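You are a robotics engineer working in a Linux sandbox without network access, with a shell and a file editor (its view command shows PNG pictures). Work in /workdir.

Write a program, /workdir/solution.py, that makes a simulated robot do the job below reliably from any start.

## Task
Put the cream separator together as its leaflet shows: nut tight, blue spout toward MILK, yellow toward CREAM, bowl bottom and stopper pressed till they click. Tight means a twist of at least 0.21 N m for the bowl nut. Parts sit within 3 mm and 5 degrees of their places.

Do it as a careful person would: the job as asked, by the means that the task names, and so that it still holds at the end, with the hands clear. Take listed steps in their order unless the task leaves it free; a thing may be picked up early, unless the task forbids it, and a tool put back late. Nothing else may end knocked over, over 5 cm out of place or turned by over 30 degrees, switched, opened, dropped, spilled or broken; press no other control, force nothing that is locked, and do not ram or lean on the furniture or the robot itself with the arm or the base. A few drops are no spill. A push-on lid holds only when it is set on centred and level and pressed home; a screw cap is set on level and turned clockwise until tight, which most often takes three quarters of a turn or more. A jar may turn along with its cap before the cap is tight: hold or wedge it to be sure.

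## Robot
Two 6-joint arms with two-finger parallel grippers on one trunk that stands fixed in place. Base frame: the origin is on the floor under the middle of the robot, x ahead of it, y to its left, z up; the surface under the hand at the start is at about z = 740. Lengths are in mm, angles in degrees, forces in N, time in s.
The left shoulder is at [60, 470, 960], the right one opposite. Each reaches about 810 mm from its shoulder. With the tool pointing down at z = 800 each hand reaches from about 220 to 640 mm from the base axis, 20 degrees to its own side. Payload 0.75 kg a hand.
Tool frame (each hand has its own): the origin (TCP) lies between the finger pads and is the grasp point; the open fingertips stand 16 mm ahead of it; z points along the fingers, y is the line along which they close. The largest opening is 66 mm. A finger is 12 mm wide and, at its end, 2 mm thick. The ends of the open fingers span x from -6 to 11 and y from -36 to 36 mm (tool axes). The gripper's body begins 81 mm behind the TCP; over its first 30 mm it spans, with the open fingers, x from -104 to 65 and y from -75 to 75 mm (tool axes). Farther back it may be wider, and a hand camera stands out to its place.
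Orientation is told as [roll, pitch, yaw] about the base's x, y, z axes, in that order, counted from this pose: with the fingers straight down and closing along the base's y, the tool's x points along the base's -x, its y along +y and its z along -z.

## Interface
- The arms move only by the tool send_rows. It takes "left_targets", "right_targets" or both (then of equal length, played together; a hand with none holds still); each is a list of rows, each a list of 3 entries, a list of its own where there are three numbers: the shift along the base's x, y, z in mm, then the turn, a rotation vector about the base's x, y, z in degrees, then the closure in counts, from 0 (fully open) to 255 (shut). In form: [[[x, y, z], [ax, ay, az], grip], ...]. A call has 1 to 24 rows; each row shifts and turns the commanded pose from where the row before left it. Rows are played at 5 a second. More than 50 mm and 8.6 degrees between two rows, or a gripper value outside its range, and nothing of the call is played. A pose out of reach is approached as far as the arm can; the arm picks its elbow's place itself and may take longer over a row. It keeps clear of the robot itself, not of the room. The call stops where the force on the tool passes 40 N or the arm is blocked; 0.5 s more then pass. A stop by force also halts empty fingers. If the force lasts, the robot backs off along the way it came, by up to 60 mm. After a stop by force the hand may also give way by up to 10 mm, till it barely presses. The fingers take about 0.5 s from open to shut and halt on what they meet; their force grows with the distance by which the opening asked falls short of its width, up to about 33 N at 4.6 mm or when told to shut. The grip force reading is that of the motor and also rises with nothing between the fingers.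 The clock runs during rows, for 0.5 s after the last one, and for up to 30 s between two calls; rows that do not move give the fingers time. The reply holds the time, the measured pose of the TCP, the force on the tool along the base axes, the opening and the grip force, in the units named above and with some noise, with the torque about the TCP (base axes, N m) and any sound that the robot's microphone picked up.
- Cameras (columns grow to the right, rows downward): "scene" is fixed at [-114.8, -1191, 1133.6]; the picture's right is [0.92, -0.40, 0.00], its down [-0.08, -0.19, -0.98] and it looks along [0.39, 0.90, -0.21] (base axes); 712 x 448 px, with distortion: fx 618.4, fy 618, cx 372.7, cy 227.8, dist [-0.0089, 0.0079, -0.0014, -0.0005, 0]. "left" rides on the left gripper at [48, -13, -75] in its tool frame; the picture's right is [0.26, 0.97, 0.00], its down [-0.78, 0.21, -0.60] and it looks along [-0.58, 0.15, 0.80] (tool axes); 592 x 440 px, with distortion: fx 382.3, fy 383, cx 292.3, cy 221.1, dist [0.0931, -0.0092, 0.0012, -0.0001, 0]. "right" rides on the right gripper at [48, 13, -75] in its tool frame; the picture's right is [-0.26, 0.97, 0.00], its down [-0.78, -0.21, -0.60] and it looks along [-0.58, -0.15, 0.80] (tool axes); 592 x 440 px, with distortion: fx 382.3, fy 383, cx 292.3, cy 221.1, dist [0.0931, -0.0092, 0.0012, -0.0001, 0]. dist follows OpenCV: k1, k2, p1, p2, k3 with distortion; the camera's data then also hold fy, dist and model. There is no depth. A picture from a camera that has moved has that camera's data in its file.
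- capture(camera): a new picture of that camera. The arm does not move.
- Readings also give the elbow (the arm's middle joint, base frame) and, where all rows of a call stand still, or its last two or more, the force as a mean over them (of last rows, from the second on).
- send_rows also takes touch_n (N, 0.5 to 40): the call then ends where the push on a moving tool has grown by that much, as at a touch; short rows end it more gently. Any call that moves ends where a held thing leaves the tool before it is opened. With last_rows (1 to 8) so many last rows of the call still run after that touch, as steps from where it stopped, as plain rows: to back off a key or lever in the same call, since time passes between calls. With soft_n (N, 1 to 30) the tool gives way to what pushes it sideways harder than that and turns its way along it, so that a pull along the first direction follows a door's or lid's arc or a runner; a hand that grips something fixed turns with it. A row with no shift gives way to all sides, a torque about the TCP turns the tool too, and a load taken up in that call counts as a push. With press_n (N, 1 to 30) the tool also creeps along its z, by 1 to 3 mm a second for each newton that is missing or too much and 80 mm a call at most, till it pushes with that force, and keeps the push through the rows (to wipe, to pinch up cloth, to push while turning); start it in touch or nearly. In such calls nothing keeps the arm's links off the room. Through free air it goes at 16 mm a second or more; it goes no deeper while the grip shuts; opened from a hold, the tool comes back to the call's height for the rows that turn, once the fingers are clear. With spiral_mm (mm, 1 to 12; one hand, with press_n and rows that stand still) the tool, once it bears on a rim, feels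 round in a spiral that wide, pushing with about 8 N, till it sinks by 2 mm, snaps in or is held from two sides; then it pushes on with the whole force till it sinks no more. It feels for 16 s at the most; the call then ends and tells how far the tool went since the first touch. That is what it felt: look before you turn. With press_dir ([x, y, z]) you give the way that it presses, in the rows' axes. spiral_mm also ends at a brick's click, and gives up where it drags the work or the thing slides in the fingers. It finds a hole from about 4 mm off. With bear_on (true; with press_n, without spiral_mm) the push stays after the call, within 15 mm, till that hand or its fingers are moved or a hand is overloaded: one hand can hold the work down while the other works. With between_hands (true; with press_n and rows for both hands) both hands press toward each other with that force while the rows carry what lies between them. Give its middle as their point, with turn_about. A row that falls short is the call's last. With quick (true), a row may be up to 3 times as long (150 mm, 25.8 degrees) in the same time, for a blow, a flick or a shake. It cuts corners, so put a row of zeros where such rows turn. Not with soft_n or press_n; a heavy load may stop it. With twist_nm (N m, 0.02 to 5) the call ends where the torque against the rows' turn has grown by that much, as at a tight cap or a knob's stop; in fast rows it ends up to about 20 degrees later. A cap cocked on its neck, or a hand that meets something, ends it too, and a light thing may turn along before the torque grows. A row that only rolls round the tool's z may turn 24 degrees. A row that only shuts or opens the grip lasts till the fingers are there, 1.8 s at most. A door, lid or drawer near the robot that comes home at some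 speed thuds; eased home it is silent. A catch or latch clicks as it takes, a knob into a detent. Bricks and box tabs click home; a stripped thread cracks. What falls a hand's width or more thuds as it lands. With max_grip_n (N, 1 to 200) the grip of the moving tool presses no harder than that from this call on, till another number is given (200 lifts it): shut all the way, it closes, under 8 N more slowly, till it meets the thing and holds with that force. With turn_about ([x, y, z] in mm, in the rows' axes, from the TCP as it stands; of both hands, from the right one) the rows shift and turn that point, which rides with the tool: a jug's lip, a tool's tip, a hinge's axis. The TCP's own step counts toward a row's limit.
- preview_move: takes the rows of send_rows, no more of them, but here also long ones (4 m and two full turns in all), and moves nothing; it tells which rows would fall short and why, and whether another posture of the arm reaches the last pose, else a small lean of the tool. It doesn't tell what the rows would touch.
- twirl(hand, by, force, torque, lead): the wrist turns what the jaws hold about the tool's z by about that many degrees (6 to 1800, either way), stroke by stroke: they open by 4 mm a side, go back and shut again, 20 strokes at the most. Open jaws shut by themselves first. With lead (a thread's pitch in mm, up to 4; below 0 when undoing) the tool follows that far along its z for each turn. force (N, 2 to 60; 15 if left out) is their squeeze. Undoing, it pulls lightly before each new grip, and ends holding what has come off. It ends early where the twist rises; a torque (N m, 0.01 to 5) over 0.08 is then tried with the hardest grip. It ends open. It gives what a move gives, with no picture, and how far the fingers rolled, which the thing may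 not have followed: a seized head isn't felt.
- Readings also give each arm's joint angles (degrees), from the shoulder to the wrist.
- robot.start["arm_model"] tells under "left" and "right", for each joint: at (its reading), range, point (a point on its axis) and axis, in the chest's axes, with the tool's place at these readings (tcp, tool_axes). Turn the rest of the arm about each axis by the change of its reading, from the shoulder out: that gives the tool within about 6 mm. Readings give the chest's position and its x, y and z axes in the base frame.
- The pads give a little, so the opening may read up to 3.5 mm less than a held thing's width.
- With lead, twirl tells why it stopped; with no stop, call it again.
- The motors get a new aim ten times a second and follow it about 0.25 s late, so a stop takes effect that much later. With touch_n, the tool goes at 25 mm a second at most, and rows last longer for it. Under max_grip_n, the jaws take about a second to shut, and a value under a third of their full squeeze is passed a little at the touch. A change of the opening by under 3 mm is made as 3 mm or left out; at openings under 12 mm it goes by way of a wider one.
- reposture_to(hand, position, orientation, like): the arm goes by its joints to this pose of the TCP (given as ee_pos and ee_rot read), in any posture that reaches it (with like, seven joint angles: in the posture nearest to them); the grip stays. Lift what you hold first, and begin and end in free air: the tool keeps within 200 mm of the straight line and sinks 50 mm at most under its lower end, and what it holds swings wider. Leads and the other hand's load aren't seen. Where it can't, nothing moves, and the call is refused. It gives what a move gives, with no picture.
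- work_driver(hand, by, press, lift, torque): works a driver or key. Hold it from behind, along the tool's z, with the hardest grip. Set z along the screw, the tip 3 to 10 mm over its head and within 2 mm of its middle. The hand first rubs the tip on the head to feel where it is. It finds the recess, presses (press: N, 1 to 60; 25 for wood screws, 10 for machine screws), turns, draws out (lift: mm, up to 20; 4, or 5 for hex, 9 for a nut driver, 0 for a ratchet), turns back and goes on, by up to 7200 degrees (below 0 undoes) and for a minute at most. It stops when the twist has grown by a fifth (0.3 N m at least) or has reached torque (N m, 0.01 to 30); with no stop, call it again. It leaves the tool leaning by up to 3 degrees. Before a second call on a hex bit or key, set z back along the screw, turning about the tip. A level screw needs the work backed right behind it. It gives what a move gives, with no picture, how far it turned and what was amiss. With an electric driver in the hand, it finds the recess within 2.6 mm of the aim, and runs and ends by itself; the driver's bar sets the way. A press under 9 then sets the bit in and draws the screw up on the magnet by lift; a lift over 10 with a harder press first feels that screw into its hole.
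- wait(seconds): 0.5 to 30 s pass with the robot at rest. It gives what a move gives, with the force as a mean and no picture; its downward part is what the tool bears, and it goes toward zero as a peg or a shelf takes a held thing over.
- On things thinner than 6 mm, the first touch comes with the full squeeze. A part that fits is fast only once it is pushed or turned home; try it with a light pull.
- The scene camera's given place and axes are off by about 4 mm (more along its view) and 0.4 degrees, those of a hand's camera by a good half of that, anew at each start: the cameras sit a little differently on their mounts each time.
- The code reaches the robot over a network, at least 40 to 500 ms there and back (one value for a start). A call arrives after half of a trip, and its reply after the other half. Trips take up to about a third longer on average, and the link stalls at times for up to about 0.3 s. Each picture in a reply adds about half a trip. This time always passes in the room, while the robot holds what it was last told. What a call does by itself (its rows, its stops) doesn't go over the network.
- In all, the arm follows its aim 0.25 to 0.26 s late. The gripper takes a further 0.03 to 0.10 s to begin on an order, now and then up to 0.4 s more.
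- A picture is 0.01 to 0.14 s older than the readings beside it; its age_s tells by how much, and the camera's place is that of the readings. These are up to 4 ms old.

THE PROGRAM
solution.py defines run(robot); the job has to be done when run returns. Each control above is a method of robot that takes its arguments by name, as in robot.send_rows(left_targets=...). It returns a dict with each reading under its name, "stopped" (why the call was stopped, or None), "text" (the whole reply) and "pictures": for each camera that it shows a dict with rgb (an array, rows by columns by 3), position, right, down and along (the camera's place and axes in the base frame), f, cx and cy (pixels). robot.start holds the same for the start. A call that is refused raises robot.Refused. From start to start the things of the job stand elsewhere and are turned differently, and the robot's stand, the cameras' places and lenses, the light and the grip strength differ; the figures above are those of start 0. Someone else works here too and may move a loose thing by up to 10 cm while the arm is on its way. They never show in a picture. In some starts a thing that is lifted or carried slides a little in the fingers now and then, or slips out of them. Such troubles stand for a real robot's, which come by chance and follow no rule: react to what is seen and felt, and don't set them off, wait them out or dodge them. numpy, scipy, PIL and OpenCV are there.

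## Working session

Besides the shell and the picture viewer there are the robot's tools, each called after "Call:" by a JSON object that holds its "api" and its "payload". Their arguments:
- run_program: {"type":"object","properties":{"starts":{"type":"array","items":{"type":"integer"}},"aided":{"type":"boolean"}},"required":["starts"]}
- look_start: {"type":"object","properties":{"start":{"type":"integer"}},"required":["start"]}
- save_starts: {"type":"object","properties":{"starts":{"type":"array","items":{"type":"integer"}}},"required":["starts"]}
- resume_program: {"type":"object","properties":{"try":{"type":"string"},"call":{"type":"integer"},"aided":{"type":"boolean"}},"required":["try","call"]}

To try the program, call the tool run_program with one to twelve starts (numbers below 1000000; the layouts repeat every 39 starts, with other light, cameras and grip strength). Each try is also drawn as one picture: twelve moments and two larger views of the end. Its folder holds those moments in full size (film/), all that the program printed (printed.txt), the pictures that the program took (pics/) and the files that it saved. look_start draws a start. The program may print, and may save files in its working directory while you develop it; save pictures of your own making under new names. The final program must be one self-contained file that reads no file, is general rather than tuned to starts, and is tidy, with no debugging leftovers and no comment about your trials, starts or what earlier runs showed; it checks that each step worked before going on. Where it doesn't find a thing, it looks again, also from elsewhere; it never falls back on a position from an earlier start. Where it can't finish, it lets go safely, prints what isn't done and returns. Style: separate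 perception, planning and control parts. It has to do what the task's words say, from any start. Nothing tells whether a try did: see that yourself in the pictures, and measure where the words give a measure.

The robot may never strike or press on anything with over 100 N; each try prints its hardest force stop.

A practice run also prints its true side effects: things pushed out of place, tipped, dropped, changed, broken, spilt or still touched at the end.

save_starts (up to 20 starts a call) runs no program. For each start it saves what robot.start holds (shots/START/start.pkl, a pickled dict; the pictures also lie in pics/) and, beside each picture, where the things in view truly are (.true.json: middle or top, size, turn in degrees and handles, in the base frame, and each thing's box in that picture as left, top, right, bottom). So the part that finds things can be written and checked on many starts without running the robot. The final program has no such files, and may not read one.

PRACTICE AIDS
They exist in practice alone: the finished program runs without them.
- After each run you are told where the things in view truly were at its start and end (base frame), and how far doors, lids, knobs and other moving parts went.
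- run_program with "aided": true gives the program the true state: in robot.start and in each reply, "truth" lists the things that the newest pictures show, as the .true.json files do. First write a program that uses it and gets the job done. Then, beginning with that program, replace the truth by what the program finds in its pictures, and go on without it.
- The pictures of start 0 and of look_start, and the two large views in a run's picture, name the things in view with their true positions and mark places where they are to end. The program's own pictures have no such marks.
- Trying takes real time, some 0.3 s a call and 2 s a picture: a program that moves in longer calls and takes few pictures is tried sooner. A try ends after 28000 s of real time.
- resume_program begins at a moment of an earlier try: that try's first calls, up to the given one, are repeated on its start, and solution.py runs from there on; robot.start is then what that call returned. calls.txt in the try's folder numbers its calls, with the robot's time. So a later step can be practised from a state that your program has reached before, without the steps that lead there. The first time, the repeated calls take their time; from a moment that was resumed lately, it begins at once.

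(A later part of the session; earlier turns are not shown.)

Call:
{"api": "resume_program", "payload": {"try": "019_start2", "call": 581, "aided": true}}

```text
start 2: the program ran to its end; ended at 1071 s after 176 calls; force stops 0; side effects: none; picture: runs/020_start2/film.png
truly, at the start (base frame, mm): rubber ring middle [309.0, 154.0, 751.0], turned -93.0 degrees; steel disc middle [401.0, 23.0, 751.0], turned -96.0 degrees; steel disc middle [561.0, 125.0, 751.0], turned 25.0 degrees; steel disc middle [671.0, 224.0, 751.0], turned -92.0 degrees; brass top disc middle [452.0, 188.0, 751.0], turned -173.0 degrees; bowl hood middle [519.0, -19.0, 772.0], turned -90.0 degrees; blue milk spout middle [280.0, -347.0, 772.0], turned 97.0 degrees; yellow cream spout middle [421.0, -337.0, 766.0], turned -92.0 degrees; float chamber middle [425.0, -499.0, 759.0], turned -94.0 degrees; orange float middle [543.0, -414.0, 752.0], turned -50.0 degrees; milk can middle [693.0, -481.0, 779.0], turned -77.0 degrees; bowl bottom middle [302.0, -56.0, 786.0], turned -95.0 degrees; bowl nut middle [559.0, -161.0, 747.0], turned -56.0 degrees; can stopper middle [280.0, -215.0, 750.0], turned -123.0 degrees; ring rest middle [309.0, 154.0, 744.0], turned -93.0 degrees; stopper holder middle [260.0, -150.0, 751.0], turned -90.0 degrees
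truly, at the end (base frame, mm): rubber ring middle [421.0, -151.0, 819.0], turned -110.0 degrees; bowl hood middle [421.0, -150.0, 854.0], turned -95.0 degrees; blue milk spout middle [280.0, -347.0, 772.0], turned 97.0 degrees; yellow cream spout middle [421.0, -337.0, 766.0], turned -92.0 degrees; float chamber middle [425.0, -499.0, 759.0], turned -94.0 degrees; orange float middle [543.0, -414.0, 752.0], turned -50.0 degrees; milk can middle [693.0, -481.0, 779.0], turned -77.0 degrees; bowl bottom middle [420.0, -150.0, 855.0], turned -114.0 degrees; bowl nut middle [420.0, -150.0, 894.0], turned -30.0 degrees; can stopper middle [280.0, -215.0, 750.0], turned -123.0 degrees; stopper holder middle [260.0, -150.0, 751.0], turned -90.0 degrees; separator leaflet middle [724.0, -150.0, 873.0], turned -90.0 degrees; ring rest middle [309.0, 155.0, 744.0], turned -93.0 degrees
```

```bash
cd /workdir; cat runs/020_start2/notes.txt | cut -c1-330
```

```text
[598] test tip=3.50 dx=0 tilt=0 g=27.50 T=[0.57 0.32 0.15 0.51 0.08 0.54 0.32 0.4  0.21 0.17] S=[ -7.65  -9.   -10.02  -8.09 -10.84  -7.86  -8.91  -8.85  -9.83 -10.06] O=[30.7 30.7 30.4 31.2 30.4 31.1 30.2 30.5 30.5 29.5] off=[-8.87  6.04  0.1 ] yaw=[-25.0]
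[602] truth t=[{'name': 'bowl nut', 'centre': [420.0, -150.0, 894.0], 'size': [32.0, 32.0, 14.0], 'yaw': -25.0, 'tilt': 0, 'foot_top_z': [887.0, 901.0]}]
[620] test tip=1 dx=0 tilt=0 g=28.50 T=[0.39 0.27 0.21 0.21 0.17 0.13 0.31 0.37 0.42 0.49] S=[2.49 1.47 1.08 1.16 0.91 0.45 1.6  2.06 2.66 2.8 ] O=[31.2 31.2 31.2 31.1 30.9 30.4 30.4 30.3 30.4 30.4] off=[0.69 4.47 0.22] yaw=[-26.0]
[624] truth t=[{'name': 'bowl nut', 'centre': [420.0, -150.0, 894.0], 'size': [32.0, 32.0, 14.0], 'yaw': -26.0, 'tilt': 0, 'foot_top_z': [887.0, 901.0]}]
[641] test tip=1 dx=-2.50 tilt=0 g=28.00 T=[0.4  0.29 0.35 0.28 0.23 0.22 0.15 0.2  0.33 0.31] S=[2.64 2.22 2.17 1.85 1.74 1.48 0.95 1.14 2.07 2.28] O=[31.1 31.1 31.2 31.2 31.1 31.  30.8 30.4 30.3 30.3] off=[0.27 2.35 0.29] yaw=[-26.0]
[645] truth t=[{'name': 'bowl nut', 'centre': [420.0, -150.0, 894.0], 'size': [32.0, 32.0, 14.0], 'yaw': -27.0, 'tilt': 0, 'foot_top_z': [887.0, 901.0]}]
[662] test tip=1 dx=2.50 tilt=0 g=28.00 T=[0.4  0.42 0.41 0.42 0.38 0.28 0.25 0.33 0.35 0.42] S=[2.64 3.11 3.08 2.91 2.55 1.99 1.82 2.13 2.42 2.99] O=[30.9 30.9 31.  31.  31.  30.7 30.5 30.3 30.2 30.1] off=[-0.54 -3.44  0.16] yaw=[-27.0]
[666] truth t=[{'name': 'bowl nut', 'centre': [420.0, -150.0, 894.0], 'size': [32.0, 32.0, 14.0], 'yaw': -27.0, 'tilt': 0, 'foot_top_z': [887.0, 901.0]}]
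[682] test tip=6 dx=0 tilt=0 g=28.20 T=[0.43 0.4  0.36 0.33 0.32 0.27 0.24 0.21 0.18 0.02] S=[3.14 2.47 2.61 2.45 2.28 2.05 1.81 1.67 1.37 0.88] O=[31.  31.1 31.1 31.2 31.2 31.2 31.1 31.  30.8 30.4] off=[0.72 3.76 0.09] yaw=[-28.0]
[686] truth t=[{'name': 'bowl nut', 'centre': [420.0, -150.0, 894.0], 'size': [32.0, 32.0, 14.0], 'yaw': -28.0, 'tilt': 0, 'foot_top_z': [887.0, 901.0]}]
[700] test tip=1.50 dx=0 tilt=10 g=28.00 T=[ 0.39  0.34  0.36  0.26  0.23  0.19  0.18 -0.04  0.18  0.21] S=[3.02 2.41 2.36 2.18 1.94 2.07 1.58 0.5  1.46 1.8 ] O=[31.  31.1 31.2 31.3 31.5 31.5 31.4 31.  30.7 30.7] off=[-0.64 -3.68  0.42] yaw=[-28.0]
[704] truth t=[{'name': 'bowl nut', 'centre': [420.0, -150.0, 894.0], 'size': [32.0, 32.0, 14.0], 'yaw': -28.0, 'tilt': 0, 'foot_top_z': [887.0, 901.0]}]
[717] test tip=1.50 dx=0 tilt=-10 g=27.60 T=[0.42 0.37 0.32 0.35 0.27 0.2  0.21 0.17 0.06 0.1 ] S=[2.75 2.55 2.52 2.33 2.01 1.6  1.49 1.39 0.84 0.79] O=[30.9 31.  31.1 31.2 31.3 31.4 31.3 31.2 30.9 30.6] off=[0.24 4.15 0.4 ] yaw=[-29.0]
[721] truth t=[{'name': 'bowl nut', 'centre': [420.0, -150.0, 894.0], 'size': [32.0, 32.0, 14.0], 'yaw': -29.0, 'tilt': 0, 'foot_top_z': [887.0, 901.0]}]
[736] test tip=2 dx=0 tilt=20 g=27.80 T=[ 0.37  0.25  0.23  0.22  0.19  0.11  0.04 -0.03  0.14  0.26] S=[2.5  2.23 1.75 1.46 1.3  1.03 0.91 0.1  1.34 1.75] O=[30.9 31.1 31.3 31.4 31.5 31.4 31.2 30.9 30.8 30.9] off=[-0.17 -1.41 -0.1 ] yaw=[-29.0]
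[740] truth t=[{'name': 'bowl nut', 'centre': [420.0, -150.0, 894.0], 'size': [32.0, 32.0, 14.0], 'yaw': -30.0, 'tilt': 0, 'foot_top_z': [887.0, 901.0]}]
[753] test tip=3.50 dx=0 tilt=0 g=28.20 T=[0.41 0.45 0.4  0.38 0.35 0.33 0.31 0.25 0.28 0.2 ] S=[2.86 3.05 2.84 2.8  2.68 2.66 2.69 1.94 2.14 1.44] O=[30.8 30.9 31.  31.  31.1 31.1 31.2 31.2 31.2 31.1] off=[0.25 3.84 0.09] yaw=[-30.0]
[757] truth t=[{'name': 'bowl nut', 'centre': [420.0, -150.0, 894.0], 'size': [32.0, 32.0, 14.0], 'yaw': -30.0, 'tilt': 0, 'foot_top_z': [887.0, 901.0]}]
```

```bash
cd /workdir && wc -l src/* && ls dev runs
```

```text
   241 src/10_geometry.py
   137 src/15_shapes.py
   228 src/20_pictures.py
   369 src/25_scene.py
   405 src/30_planning.py
    56 src/35_job.py
   202 src/50_control.py
   606 src/60_skills.py
  2244 total
dev:
ba.py
ba7.pkl
base0.py
build.sh
e1.py
e10.py
e11.py
e12.py
e2.py
e3.py
e4.py
e5.py
e6.py
e7.py
e8.py
e9.py
e9b.py
e9c.py
err.py
err2.py
err3.py
fing.py
fing2.py
fr.py
full.py
geo.py
harness.py
kin.py
lay.py
lay2.py
lib.py
ns.py
ov.py
prof.py
rect.py
rows.pkl
rows2.pkl
rz.py
sheet.py
show.py
t1.py
t10.py
t11.py
t12.py
t13.py
t14.py
t15.py
t16.py
t17.py
t18.py
t19.py
t2.py
t20.py
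t3.py
t4.py
t5.py
t6.py
t7.py
t8.py
t9.py
top.py

runs:
002_start1
004_start0
005_start7
006_start7
007_start39
007_start40
007_start44
007_start47
007_start52
007_start55
007_start59
007_start63
008_start7
009_start7
010_start7
011_start12
011_start25
011_start33
011_start7
012_start12
012_start25
012_start33
013_start2
014_start2
015_start2
016_start2
017_start2
018_start2
019_start2
020_start2
```

```bash
cd /workdir && cat src/00* src/10* src/15* 2>/dev/null
```

```text
import itertools
from dataclasses import dataclass, field
from functools import cache, cached_property

import cv2
import numpy as np
from scipy import fft, ndimage, special
from scipy.spatial.transform import Rotation

DEG = np.pi / 180
UP = np.array([0.0, 0.0, 1.0])
TABLE = 740.0
HANDS = ("right", "left")


class Trouble(Exception):
    """A step did not work out; the text says what was seen or felt."""


# ======================================================================================
# Geometry: poses are 4 x 4 matrices in mm, angles are radians
# ======================================================================================

def unit(v):
    return v / np.maximum(np.linalg.norm(v, axis=-1, keepdims=True), 1e-12)


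def turn(axis, angle):
    """Rotation about coordinate axis 0, 1 or 2; the angle may be an array."""
    angle = np.asarray(angle, float)
    i, j = (axis + 1) % 3, (axis + 2) % 3
    m = np.zeros(angle.shape + (4, 4))
    m[..., axis, axis] = m[..., 3, 3] = 1
    m[..., i, i] = m[..., j, j] = np.cos(angle)
    m[..., j, i] = np.sin(angle)
    m[..., i, j] = -m[..., j, i]
    return m


def pose(position=(0, 0, 0), rotation=None):
    m = np.eye(4)
    m[:3, 3] = position
    if rotation is not None:
        m[:3, :3] = rotation[:3, :3]
    return m


def shift(x=0.0, y=0.0, z=0.0):
    return pose((x, y, z))


def from_rotvec(v):
    return Rotation.from_rotvec(v).as_matrix()


def to_rotvec(m):
    return Rotation.from_matrix(m[..., :3, :3]).as_rotvec()


def small_pose(twist):
    return pose(twist[:3], from_rotvec(twist[3:]))


def inverse(m):
    return np.linalg.inv(m)


def apply(m, points):
    return points @ np.swapaxes(m[..., :3, :3], -1, -2) + (m[:3, 3] if m.ndim == 2 else m[..., None, :3, 3])


def nudged(m, twist):
    """The pose shifted, and turned about its own origin, along the outer axes; the twist may be a stack."""
    twist = np.asarray(twist, float)
    moved = np.tile(m, twist.shape[:-1] + (1, 1))
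    moved[..., :3, :3] = from_rotvec(twist[..., 3:]) @ m[:3, :3]
    moved[..., :3, 3] += twist[..., :3]
    return moved


def twist_grid(x=0, y=0, z=0, about_x=0, about_y=0, about_z=0):
    """All twists that combine the given values."""
    return np.stack(np.meshgrid(x, y, z, about_x, about_y, about_z), axis=-1).reshape(-1, 6).astype(float)


def spread(across, up, tilt, spin=0.001):
    """The size of a twist's six parts, from mm and degrees."""
    return np.array([across, across, up, tilt * DEG, tilt * DEG, spin * DEG])


def steps(reach, step):
    return np.arange(-round(reach / step), round(reach / step) + 1) * step


def difference(a, b):
    """The twist that nudges b onto a."""
    return np.r_[a[:3, 3] - b[:3, 3], to_rotvec(a[:3, :3] @ b[:3, :3].T)]


def aimed(m, axis):
    """The pose turned the shortest way so that its z lies along the axis."""
    normal = np.cross(m[:3, 2], axis)
    angle = np.arctan2(np.linalg.norm(normal), m[:3, 2] @ axis)
    return nudged(m, np.r_[0, 0, 0, unit(normal) * angle])


def lean(m):
    return np.arccos(np.clip(m[2, 2], -1, 1))


def heading(v):
    return np.arctan2(v[1], v[0])


def wrap(angle):
    return (angle + np.pi) % (2 * np.pi) - np.pi


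def orthonormal(m):
    u, _, v = np.linalg.svd(m)
    return u @ v


def pointing_down(yaw=0.0, tilt=0.0):
    """A hand that faces along yaw, with its fingers tilted from straight down towards that side."""
    return turn(2, yaw) @ turn(1, np.pi - tilt)


# ======================================================================================
# Arm model
# ======================================================================================

FINGERTIPS = shift(4.0, 0.0, 16.0)


class ArmModel:
    """Kinematics of one arm: as its motors read it, and corrected by what its camera has seen.

    The hand frame has the tool's axes and its origin midway between the fingertips' ends. The errors are:
    shift (3) and tilt (2) of the arm's foot, joint zeros (6), sag of three joints, and the hand's seat (6).
    """

    SPREAD = np.r_[8, 8, 6, np.array([0.6, 0.6, 0.7, 1, 1, 2.5, 2.5, 2.5, 0.3, 0.3, 0.3]) * DEG,
                   0.7, 0.7, 0.7, np.full(3, 0.3 * DEG)]
    SAGGING = [1, 2, 4]

    def __init__(self, description, chest):
        points = np.array(description["point"]) + chest
        upper = points[3] - points[1]
        self.shoulder = points[1]
        self.upper = np.linalg.norm(upper)
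        self.fore = np.linalg.norm(points[5] - points[3])
        self.tool = np.linalg.norm(description["tcp"] + chest - points[5])
        ahead = unit((points[5] - points[1]) * [1, 1, 0])
        self.crank = np.arctan2(upper @ ahead, upper[2]) - description["at"][1] * DEG
        self.limits = np.delete(np.array(description["range"]), 2, axis=0) * DEG
        self.errors = np.zeros(len(self.SPREAD))

    def frames(self, q):
        """The frames of the six joints and of the tool, as read."""
        waist = pose(self.shoulder) @ turn(2, q[..., 0])
        shoulder = waist @ turn(1, q[..., 1])
        upper = shift(self.upper * np.sin(self.crank), 0, self.upper * np.cos(self.crank))
        elbow = shoulder @ upper @ turn(1, q[..., 2])
        forearm = elbow @ shift(z=self.fore) @ turn(2, q[..., 3])
        wrist = forearm @ turn(1, q[..., 4])
        flange = wrist @ turn(2, q[..., 5])
        return waist, shoulder, elbow, forearm, wrist, flange, flange @ shift(z=self.tool)

    def read_pose(self, q):
        return self.frames(q)[-1]

    def read_joints(self, tool):
        """Joint angles for tool poses, with the elbow up and the wrist bent down; NaN out of reach."""
        wrist = tool[..., :3, 3] - self.tool * tool[..., :3, 2] - self.shoulder
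        out, span = np.hypot(wrist[..., 0], wrist[..., 1]), np.linalg.norm(wrist, axis=-1)
        slope = np.arctan2(out, wrist[..., 2])
        with np.errstate(invalid="ignore"):
            upper = slope - np.arccos((span ** 2 + self.upper ** 2 - self.fore ** 2) / (2 * span * self.upper))
            fore = slope + np.arccos((span ** 2 + self.fore ** 2 - self.upper ** 2) / (2 * span * self.fore))
        waist = np.arctan2(wrist[..., 1], wrist[..., 0])
        m = turn(1, -fore) @ turn(2, -waist) @ tool
        return np.stack([waist, upper - self.crank, fore - upper + self.crank,
                         np.arctan2(m[..., 1, 2], m[..., 0, 2]), np.arccos(np.clip(m[..., 2, 2], -1, 1)),
                         np.arctan2(m[..., 2, 1], -m[..., 2, 0])], axis=-1)

    def loads(self, q):
        """Gravity's torque on shoulder, elbow and wrist, each as a share of about its largest."""
        upper, fore = np.sin(q[..., 1] + self.crank), q[..., 1] + q[..., 2]
        hand = np.sin(fore) * np.cos(q[..., 4]) + np.cos(fore) * np.sin(q[..., 4]) * np.cos(q[..., 3])
        return np.stack([upper + 0.65 * np.sin(fore) + 0.15 * hand, np.sin(fore) + 0.25 * hand, hand], axis=-1)

    def _slack(self, q):
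        slack = np.zeros(q.shape) + self.errors[5:11]
        slack[..., self.SAGGING] += self.errors[11:14] * self.loads(q)
        return slack

    def _ends(self):
        foot = pose(self.shoulder) @ small_pose(np.r_[self.errors[:5], 0]) @ pose(-self.shoulder)
        return foot, FINGERTIPS @ small_pose(self.errors[14:])

    def hand_pose(self, q):
        """Where the hand truly is at these readings."""
        foot, seat = self._ends()
        return foot @ self.read_pose(q + self._slack(q)) @ seat

    def joints(self, hand):
        """The readings at which the hand is truly at these poses."""
        foot, seat = self._ends()
        q = self.read_joints(inverse(foot) @ hand @ inverse(seat))
        return q - self._slack(q)

    def joint_twists(self, q):
        """Per joint: the motion of the point at the base frame's origin, and the turn, per radian."""
        frames = self.frames(q)
        axes = np.stack([f[..., :3, k] for f, k in zip(frames, (2, 1, 1, 2, 1, 2))], axis=-2)
        points = np.stack([f[..., :3, 3] for f in frames[:6]], axis=-2)
        return np.concatenate([np.cross(points, axes), axes], axis=-1)

    def jacobian(self, q, point):
        twists = self.joint_twists(q)
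        return np.c_[twists[:, :3] + np.cross(twists[:, 3:], point), twists[:, 3:]].T

    def error_twists(self, q):
        """The same for each of the model's errors, for a stack of postures."""
        joints, hand = self.joint_twists(q + self._slack(q)), self.hand_pose(q)
        twists = np.zeros((len(q), len(self.errors), 6))
        twists[:, :3, :3] = np.eye(3)
        twists[:, 3:5] = np.c_[np.cross(self.shoulder, np.eye(3)[:2]), np.eye(3)[:2]]
        twists[:, 5:11] = joints
        twists[:, 11:14] = joints[:, self.SAGGING] * self.loads(q)[..., None]
        axes = np.swapaxes(hand[:, :3, :3], 1, 2)
        twists[:, 14:17, :3] = axes
        twists[:, 17:] = np.concatenate([np.cross(hand[:, None, :3, 3], axes), axes], axis=-1)
        return twists

    def room(self, q):
        """The least angle left to a joint's end, to the stretched elbow or to the straight wrist."""
        low, high = self.limits.T.copy()
        low[2], low[4] = self.crank + 8 * DEG, 8 * DEG
        return np.nan_to_num(np.minimum(q - low, high - q).min(axis=-1), nan=-1.0)


# ======================================================================================
# The parts' shapes
# ======================================================================================

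def top_edges(block):
    """The two long edges and the outer end of a block's top."""
    x0, x1, y0, y1, _, top0, top1 = block
    corners = [(x0, y0, top0), (x1, y0, top1), (x1, y1, top1), (x0, y1, top0)]
    return list(zip(corners, corners[1:]))


class Shape:
    """A body of revolution about z, with blocks that stand out from it.

    The outline runs (radius, height) up the inside and down the outside. Soft corners show no edge in a picture.
    A block is (from x, to x, from y, to y, bottom, top at the first x, top at the second x).
    """

    def __init__(self, outline=(), soft=(), blocks=(), edges=()):
        self.outline = np.array(list(outline) + list(outline[:1]), float).reshape(-1, 2)
        self.rims = [corner for corner in outline if corner[0] > 0 and corner not in soft]
        self.blocks = list(blocks)
        self.edges = np.array(list(edges) + [e for block in blocks for e in top_edges(block)], float)
        self.radius = max([r for r, _ in outline] + [np.hypot(b[1], b[3]) for b in blocks], default=0.0)
        self.height = max([z for _, z in outline] + [b[5] for b in blocks], default=0.0)

    def hides(self, points, eye):
        """Whether the round body lies between each point and the eye."""
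        ray = unit(eye - points)
        start, run = self.outline[:-1], np.diff(self.outline, axis=0)
        flat = run[:, 1] == 0
        aa, ab, bb = ((u[:, :2] * v[:, :2]).sum(1, keepdims=True)
                      for u, v in ((ray, ray), (ray, points), (points, points)))
        slope = run[:, 0] / np.where(flat, 1, run[:, 1])
        radius, growth = start[:, 0] + slope * (points[:, 2:] - start[:, 1]), slope * ray[:, 2:]
        a, b, c = aa - growth ** 2, ab - radius * growth, bb - radius ** 2
        with np.errstate(all="ignore"):
            t = (start[:, 1] - points[:, 2:]) / ray[:, 2:]
            share = (np.sqrt(aa * t * t + 2 * ab * t + bb) - start[:, 0]) / run[:, 0]
            hit = flat & (t > 0.6) & (share > 0) & (share < 1)
            root = np.sqrt(b * b - a * c)
            for t in ((root - b) / a, (-root - b) / a):
                share = (points[:, 2:] + t * ray[:, 2:] - start[:, 1]) / run[:, 1]
                hit |= ~flat & (t > 0.6) & (share > 0) & (share < 1) & (root > 0.5 * np.abs(a))
        return hit.any(axis=1)

    def contour(self, eye, step, rims=True, edges=True):
        """Points and directions, about a step apart, of the edges that show from the eye."""
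        points, directions, lines = [np.zeros((0, 3))], [np.zeros((0, 3))], list(self.edges) if edges else []
        if rims:
            for r, z in self.rims:
                angles = np.linspace(0, 2 * np.pi, max(12, int(2 * np.pi * r / step)), endpoint=False)
                points.append(np.c_[r * np.cos(angles), r * np.sin(angles), np.full(len(angles), z)])
                directions.append(np.c_[-np.sin(angles), np.cos(angles), 0 * angles])
            for (r0, z0), (r1, z1) in zip(self.outline, self.outline[1:]):
                if z0 - z1 > 2:
                    grazing = (r0 + (r1 - r0) * (eye[2] - z0) / (z1 - z0)) / max(np.hypot(*eye[:2]), 1e-6)
                    if abs(grazing) < 1:
                        lines += [apply(turn(2, heading(eye) + side * np.arccos(grazing)),
                                        np.array([[r0, 0, z0], [r1, 0, z1]])) for side in (-1, 1)]
        for a, b in lines:
            count = max(2, int(np.linalg.norm(b - a) / step))
            points.append(a + (np.arange(count)[:, None] + 0.5) / count * (b - a))
            directions.append(np.tile(unit(b - a), (count, 1)))
        points, directions = np.vstack(points), np.vstack(directions)
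        seen = ~self.hides(points, eye)
        return points[seen], directions[seen]

    def distance(self, points):
        """How far points are from the body; below zero inside it."""
        nearest = np.full(points.shape[:-1], np.inf)
        if len(self.outline):
            place = np.stack([np.hypot(points[..., 0], points[..., 1]), points[..., 2] + self.MARGIN])
            cells = np.clip(np.rint(place / self.CELL).astype(int).T, 0, np.array(self._field.shape) - 1).T
            nearest = self._field[cells[0], cells[1]] + np.abs(place - cells * self.CELL).max(axis=0)
        for x0, x1, y0, y1, bottom, *tops in self.blocks:
            corners = np.array([[x0, y0, bottom], [x1, y1, max(tops)]])
            beyond = np.maximum(corners.min(axis=0) - points, points - corners.max(axis=0))
            nearest = np.minimum(nearest, np.linalg.norm(np.maximum(beyond, 0), axis=-1)
                                 + np.minimum(beyond.max(axis=-1), 0))
        return nearest

    CELL, MARGIN = 0.25, 40.0

    @cached_property
    def _field(self):
        solid = np.zeros((int((self.radius + self.MARGIN) / self.CELL),
                          int((self.height + 2 * self.MARGIN) / self.CELL)), np.uint8)
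        cv2.fillPoly(solid, [np.rint((self.outline[:, ::-1] + [self.MARGIN, 0]) / self.CELL).astype(np.int32)], 1)
        return self.CELL * (ndimage.distance_transform_edt(1 - solid) - ndimage.distance_transform_edt(solid))


def spout_shape(height):
    return Shape([(51.5, height - 11), (45.8, height - 11), (45.8, height), (49.1, height), (50.1, height - 7),
                  (54.9, height - 7), (54.9, 0), (51.5, 0)],
                 blocks=[(55, 102, -11, 11, height - 35, height - 15, height - 20)])


SHAPES = {
    "base": Shape([(0, 83), (3, 83), (5.7, 78.8), (5.7, 68.9), (11.9, 68.9), (11.9, 66), (48, 66), (50.1, 61.7),
                   (50.1, 57.9), (55.9, 57.9), (55.9, 51.9), (49.9, 51.9), (49.9, 8), (59.9, 8), (59.9, 0), (0, 0)],
                  soft=[(50.1, 61.7)], blocks=[(60, 78, -12, 12, 0, 6, 6), (-60, -78, -12, 12, 0, 6, 6)]),
    "bottom": Shape([(0, 92), (4.9, 92), (5.8, 89), (5.8, 76.2), (8, 76.2), (9.9, 72), (9.9, 35), (13.5, 35),
                     (13.5, 19), (35.8, 19), (37.7, 16), (37.7, 8), (43, 8), (43, 0), (0, 0)]),
    "ring": Shape([(38.3, 0), (38.3, 4.8), (43.4, 4.8), (43.4, 0)]),
    "disc": Shape([(10.4, 14), (10.4, 22), (13.5, 22), (13.5, 14), (17, 14), (32.9, 0), (30.8, 0)]),
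    "hood": Shape([(10.6, 57), (10.6, 65), (18, 65), (18, 54.3), (41.9, 33.9), (41.9, 0), (38.6, 0), (38.6, 31)]),
    "nut": Shape([(6.1, 0), (6.1, 14), (15.8, 14), (15.8, 0)]),
    "blue": spout_shape(65),
    "yellow": spout_shape(53),
    "chamber": Shape([(4.7, 0), (4.7, 12.9), (25.4, 12.9), (25.4, 39), (27.1, 39), (28.5, 12.9), (55, 12.9), (55, 0)]),
    "float": Shape([(0, 24), (5.9, 24), (5.9, 9.7), (22, 9.7), (22, 0), (0, 0)]),
    "can": Shape([(6.4, 0), (6.4, 26.5), (8.9, 29.8), (11, 29.8), (11, 15.8), (39.9, 15.8), (62.4, 41), (62.4, 78),
                  (64.9, 78), (64.9, 42.9), (42.6, 15.4), (34.1, 11), (34.1, 0)],
                 soft=[(62.4, 41), (64.9, 42.9), (42.6, 15.4)]),
    "stopper": Shape([(0, 88), (7.8, 88), (9.2, 86.5), (9.2, 68), (4, 68), (4, 19), (10.7, 19), (10.7, 15.7),
                      (6, 15.7), (6, 3), (4.5, 0), (0, 0)], soft=[(9.2, 86.5), (6, 3)]),
    "holder": Shape([(6.6, 0), (6.6, 22), (24, 22), (24, 0)]),
    "leaflet": Shape(blocks=[(15 * k, 195, -215, 215, 0, 30 * k + 25, 30 * k + 25) for k in range(9)]),
    "rest": Shape([(0, 8), (60, 8), (60, 0), (0, 0)]),
}


def finger_shape(opening):
    """The fingers' edges that stand out against the background, in the hand frame."""
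    edges = np.array([[(5.4, 2.9, -1.5), (11.8, 15.9, -32.7)], [(2.9, 0, 0), (-4.1, -0.1, -0.3)],
                      [(-5.7, 0.2, -3), (-24.5, 5.4, -55)]]) + [0, opening / 2, 0]
    return Shape(edges=[edge * [1, side, 1] for side in (-1, 1) for edge in edges])


def finger_corners(opening):
    """For each finger, the corners of its tip and of its root, in the hand frame."""
    tip = [(-4.6, 0, 0), (4.6, 0, 0), (4.6, 2, 0), (-4.6, 2, 0)]
    root = [(-26.7, 6, -61), (18.6, 0, -66), (18.6, 29.8, -66), (-26.7, 25, -61)]
    return np.array([(np.array([tip, root]) + [0, opening / 2, 0]) * [1, side, 1] for side in (-1, 1)])
```

```bash
cd /workdir && cat src/20*
```

```text
# ======================================================================================
# Perception: one picture
# ======================================================================================

def camera_pose(data):
    return pose(data["position"], orthonormal(np.array([data["right"], data["down"], data["along"]]).T))


def sample(image, pixels):
    """The image's values at places between its pixels."""
    flat = np.nan_to_num(pixels.reshape(-1, 2)).astype(np.float32)
    sheet = np.resize(flat, (len(flat) // 1024 + 1, 1024, 2))
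    values = cv2.remap(image, sheet, None, cv2.INTER_LINEAR, borderMode=cv2.BORDER_CONSTANT)
    return values.reshape(-1, *image.shape[2:])[:len(flat)].reshape(*pixels.shape[:-1], *image.shape[2:])


def grain(tone, usable, blur):
    """Per pixel: how clear an edge is there, up to 1, times the cosine and sine of twice its normal's angle."""
    dx, dy = cv2.Sobel(tone, -1, 1, 0) / 8, cv2.Sobel(tone, -1, 0, 1) / 8
    tensor = np.dstack([(dx * dx - dy * dy).sum(2), 2 * (dx * dy).sum(2)])
    tensor *= (usable / (np.linalg.norm(tensor, axis=2) + 25))[..., None]
    return cv2.GaussianBlur(tensor, (0, 0), blur)


class Camera:
    """A hand camera: its lens, its place as the robot tells it, and its true place in the hand frame."""

    def __init__(self, model, data, tool):
        self.model = model
        self.focal, self.centre = np.array([data["f"], data["fy"]]), np.array([data["cx"], data["cy"]])
        self.distortion = data["dist"]
        self.told = inverse(tool) @ camera_pose(data)
        self.mount = inverse(FINGERTIPS) @ self.told

    def pixels(self, points):
        """Where points of the camera's frame show in the picture."""
        k1, k2, p1, p2, _ = self.distortion
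        depth = np.maximum(points[..., 2], 1.0)
        x, y = points[..., 0] / depth, points[..., 1] / depth
        r = np.minimum(x * x + y * y, 3)
        k = 1 + k1 * r + k2 * r * r
        return np.stack([x * k + 2 * p1 * x * y + p2 * (r + 2 * x * x),
                         y * k + 2 * p2 * x * y + p1 * (r + 2 * y * y)], axis=-1) * self.focal + self.centre

    def find_mount(self, pictures):
        """Sets the camera's place by the fingers, in the mean of pictures that were taken with one opening."""
        mean = Picture(self, np.mean([p.rgb for p in pictures], axis=0), pictures[0].q, None)
        hand, fingers = self.model.hand_pose(mean.q), finger_shape(pictures[0].opening)
        found = mean.fit(fingers, hand, spread(3, 3, 0.3, 0.3), twist_grid(*[steps(13, 1)] * 3))
        if found is None or found.support < 0.5:
            raise Trouble("a hand camera doesn't show its fingers")
        self.mount = inverse(found.relative)


@dataclass
class Sighting:
    """A shape's pose as one picture shows it, with the weight of that along the base frame's axes."""
    camera: Camera
    q: np.ndarray
    relative: np.ndarray
    weight: np.ndarray
    support: float
    share: float
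    colour: np.ndarray = None

    @property
    def in_hand(self):
        return self.camera.mount @ self.relative

    @property
    def pose(self):
        return self.camera.model.hand_pose(self.q) @ self.in_hand


class Picture:
    def __init__(self, camera, rgb, q, opening):
        self.camera, self.rgb, self.q, self.opening = camera, rgb.astype(np.float32), q, opening
        self.tone = cv2.GaussianBlur(16 * np.sqrt(self.rgb + 8), (0, 0), 0.7)

    @classmethod
    def read(cls, camera, data, opening):
        q = camera.model.read_joints(camera_pose(data) @ inverse(camera.told))
        return cls(camera, data["rgb"], q, opening)

    @property
    def eye(self):
        return self.camera.model.hand_pose(self.q) @ self.camera.mount

    @cached_property
    def usable(self):
        """1 where neither the fingers nor the picture's border are."""
        mask = np.ones(self.rgb.shape[:2], np.uint8)
        if self.opening is not None:
            for tip, root in apply(inverse(self.camera.mount), finger_corners(self.opening)):
                corners = np.concatenate([tip + (root - tip) * s for s in np.linspace(0, 1, 12)])
                pixels = self.camera.pixels(corners[corners[:, 2] > 8])
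                cv2.fillConvexPoly(mask, cv2.convexHull(np.rint(pixels).astype(np.int32)), 0)
        return cv2.erode(mask, np.ones((7, 7)), borderValue=0).astype(np.float32)

    @cached_property
    def grain(self):
        return grain(self.tone, self.usable, 1.2)

    def pixels(self, points):
        return self.camera.pixels(apply(inverse(self.eye), points))

    def shows(self, points, others=()):
        """Which points are in the picture and not behind a finger or one of the other things."""
        eye = self.eye[:3, 3]
        seen = sample(self.usable, self.pixels(points)) > 0.5
        for other in others:
            if seen.any():
                local = inverse(other.pose)
                seen[seen] = ~other.shape.hides(apply(local, points[seen]), apply(local, eye))
        return seen

    def _trace(self, points, directions, relative):
        """Pixels and edge normals of a contour, for one or many poses in the camera's frame."""
        pixels = self.camera.pixels(apply(relative, points))
        along = unit(self.camera.pixels(apply(relative, points + 0.2 * directions)) - pixels)
        return pixels, along[..., ::-1] * [1, -1]

    def agreement(self, points, directions, poses):
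        """For each pose, how well the picture's edges run along the contour."""
        if len(poses) > 500:
            return np.concatenate([self.agreement(points, directions, half) for half in np.array_split(poses, 2)])
        pixels, normals = self._trace(points, directions, inverse(self.eye) @ poses)
        field = sample(self.grain, pixels)
        x, y = normals[..., 0], normals[..., 1]
        return (field[..., 0] * (x * x - y * y) + field[..., 1] * 2 * x * y).mean(axis=-1)

    def _edges(self, pixels, normals, window):
        """The offset along each normal, and the clearness, of the best edge within the window."""
        offsets = np.arange(-window - 1, window + 1.01, 0.5)
        line, along = pixels[:, None] + offsets[:, None] * normals[:, None], normals[:, None, ::-1] * [1, -1]
        left, middle, right = (sample(self.tone, line + k * along) for k in (-1, 0, 1))
        profile = (left + middle + right) / 3
        slope = np.linalg.norm(profile[:, 2:] - profile[:, :-2], axis=2)
        before, here, after = slope[:, :-2], slope[:, 1:-1], slope[:, 2:]
        sideways = np.linalg.norm(right - left, axis=2)[:, 2:-2] / 2
        clear = ((here >= after) & (here > before)) * here ** 2 / (here ** 2 + 4 * sideways ** 2 + 36)
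        best = np.arange(len(pixels)), (clear * np.exp(-2 * (offsets[2:-2] / window) ** 2)).argmax(axis=1)
        peak = 0.25 * (before - after)[best] / np.minimum((before - 2 * here + after)[best], -1e-6)
        return offsets[2:-2][best[1]] + np.clip(peak, -0.5, 0.5), clear[best]

    def contour(self, shape, at, spacing, others=None, **which):
        """The shape's contour with points some pixels apart, and the share of it that the picture shows."""
        eye = apply(inverse(at), self.eye[:3, 3])
        step = spacing * np.linalg.norm(eye - [0, 0, shape.height / 2]) / self.camera.focal[0]
        points, directions = shape.contour(eye, step, **which)
        seen = self.shows(apply(at, points), others or ())
        if others is None:
            return points, directions, seen.mean()
        return points[seen], directions[seen], seen.mean()

    def fit(self, shape, guess, spread, tries=None, others=(), **which):
        """Lays a shape's contour on the picture's edges, from the best of the tried twists of the guess.

        The spread says how far the truth may be from that. Returns None where too little is in view.
        """
        if tries is not None:
            points, directions, _ = self.contour(shape, guess, 9, **which)
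            poses = nudged(guess, tries)
            guess = poses[self.agreement(points, directions, poses).argmax()]
        at, eye = guess, self.eye
        prior = np.diag(1 / np.square(spread))
        for windows in ((4, 4, 3), (3, 2.5, 2.5)):
            points, directions, share = self.contour(shape, at, 3, others, **which)
            if len(points) < 12:
                return None
            for window in windows:
                relative = inverse(eye) @ at
                pixels, normals = self._trace(points, directions, relative)
                offsets, clear = self._edges(pixels, normals, window)
                seen = apply(relative, points)
                scaled = normals * self.camera.focal / seen[:, 2:]
                push = np.c_[scaled, -(scaled * seen[:, :2]).sum(1) / seen[:, 2]] @ eye[:3, :3].T
                rows = np.c_[push, np.cross(points @ at[:3, :3].T, push)]
                trust = clear / (1 + (offsets / (0.22 * window)) ** 2)
                weight = rows.T @ (trust[:, None] * rows)
                pull = rows.T @ (trust * offsets) - prior @ difference(at, guess)
                at = nudged(at, np.linalg.solve(weight + prior, pull))
        support = float(np.mean(clear / (1 + (offsets / 0.9) ** 4)))
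        return Sighting(self.camera, self.q, inverse(eye) @ at, weight, support, share)

    def colour(self, points, others=()):
        """The median colour at those of the points that the picture shows, or None."""
        points = points[self.shows(points, others)]
        return np.median(sample(self.rgb, self.pixels(points)), axis=0) if len(points) > 2 else None


class Plan:
    """A picture redrawn as its camera would see it if it looked straight down: level circles are round in it."""

    SIZE = 448

    def __init__(self, picture):
        eye = picture.eye
        self.eye, self.height = eye[:3, 3], eye[2, 3] - TABLE
        self.cell = self.height / 260
        middle = self.eye[:2] + eye[:2, 2] * self.height / max(-eye[2, 2], 0.5)
        self.corner = middle - self.cell * self.SIZE / 2
        self.cells = np.dstack(np.meshgrid(*[np.arange(self.SIZE)] * 2)).astype(np.float32)
        self.pixels = picture.pixels(np.dstack([self.corner + self.cell * self.cells, np.full([self.SIZE] * 2, TABLE)]))
        field = grain(sample(picture.tone, self.pixels), sample(picture.usable, self.pixels), 0.8)
        across, down = np.meshgrid(*[2 * np.pi * fft.fftfreq(self.SIZE)] * 2)
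        self.wave = np.hypot(across, down).astype(np.float32)
        self.spectrum = (fft.fft2(field[..., 0] + 1j * field[..., 1])
                         * np.exp(-2j * np.arctan2(down, across))).astype(np.complex64)

    def at_height(self, image, z):
        """An image of the plan, sampled where the points at height z above the table's cells show."""
        eye, scale = (self.eye[:2] - self.corner) / self.cell, self.height / (self.height - z)
        return sample(image, eye + (self.cells - eye) * scale)

    def circle(self, radius, z):
        """For each cell: how well the edges run along a circle at that height above it."""
        phase = np.arange(0, 4.5, 0.002) * radius * self.height / (self.height - z) / self.cell
        kernel = special.jv(2, phase).astype(np.float32)[np.rint(self.wave / 0.002).astype(int)]
        return self.at_height(np.ascontiguousarray(-fft.ifft2(self.spectrum * kernel).real), z)

    def peaks(self, score, least, count):
        """The places of a score's highest peaks."""
        rows, columns = np.nonzero((score == cv2.dilate(score, np.ones((15, 15)))) & (score > least))
        best = np.argsort(-score[rows, columns])[:count]
        return self.corner + self.cell * np.c_[columns, rows][best]
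```

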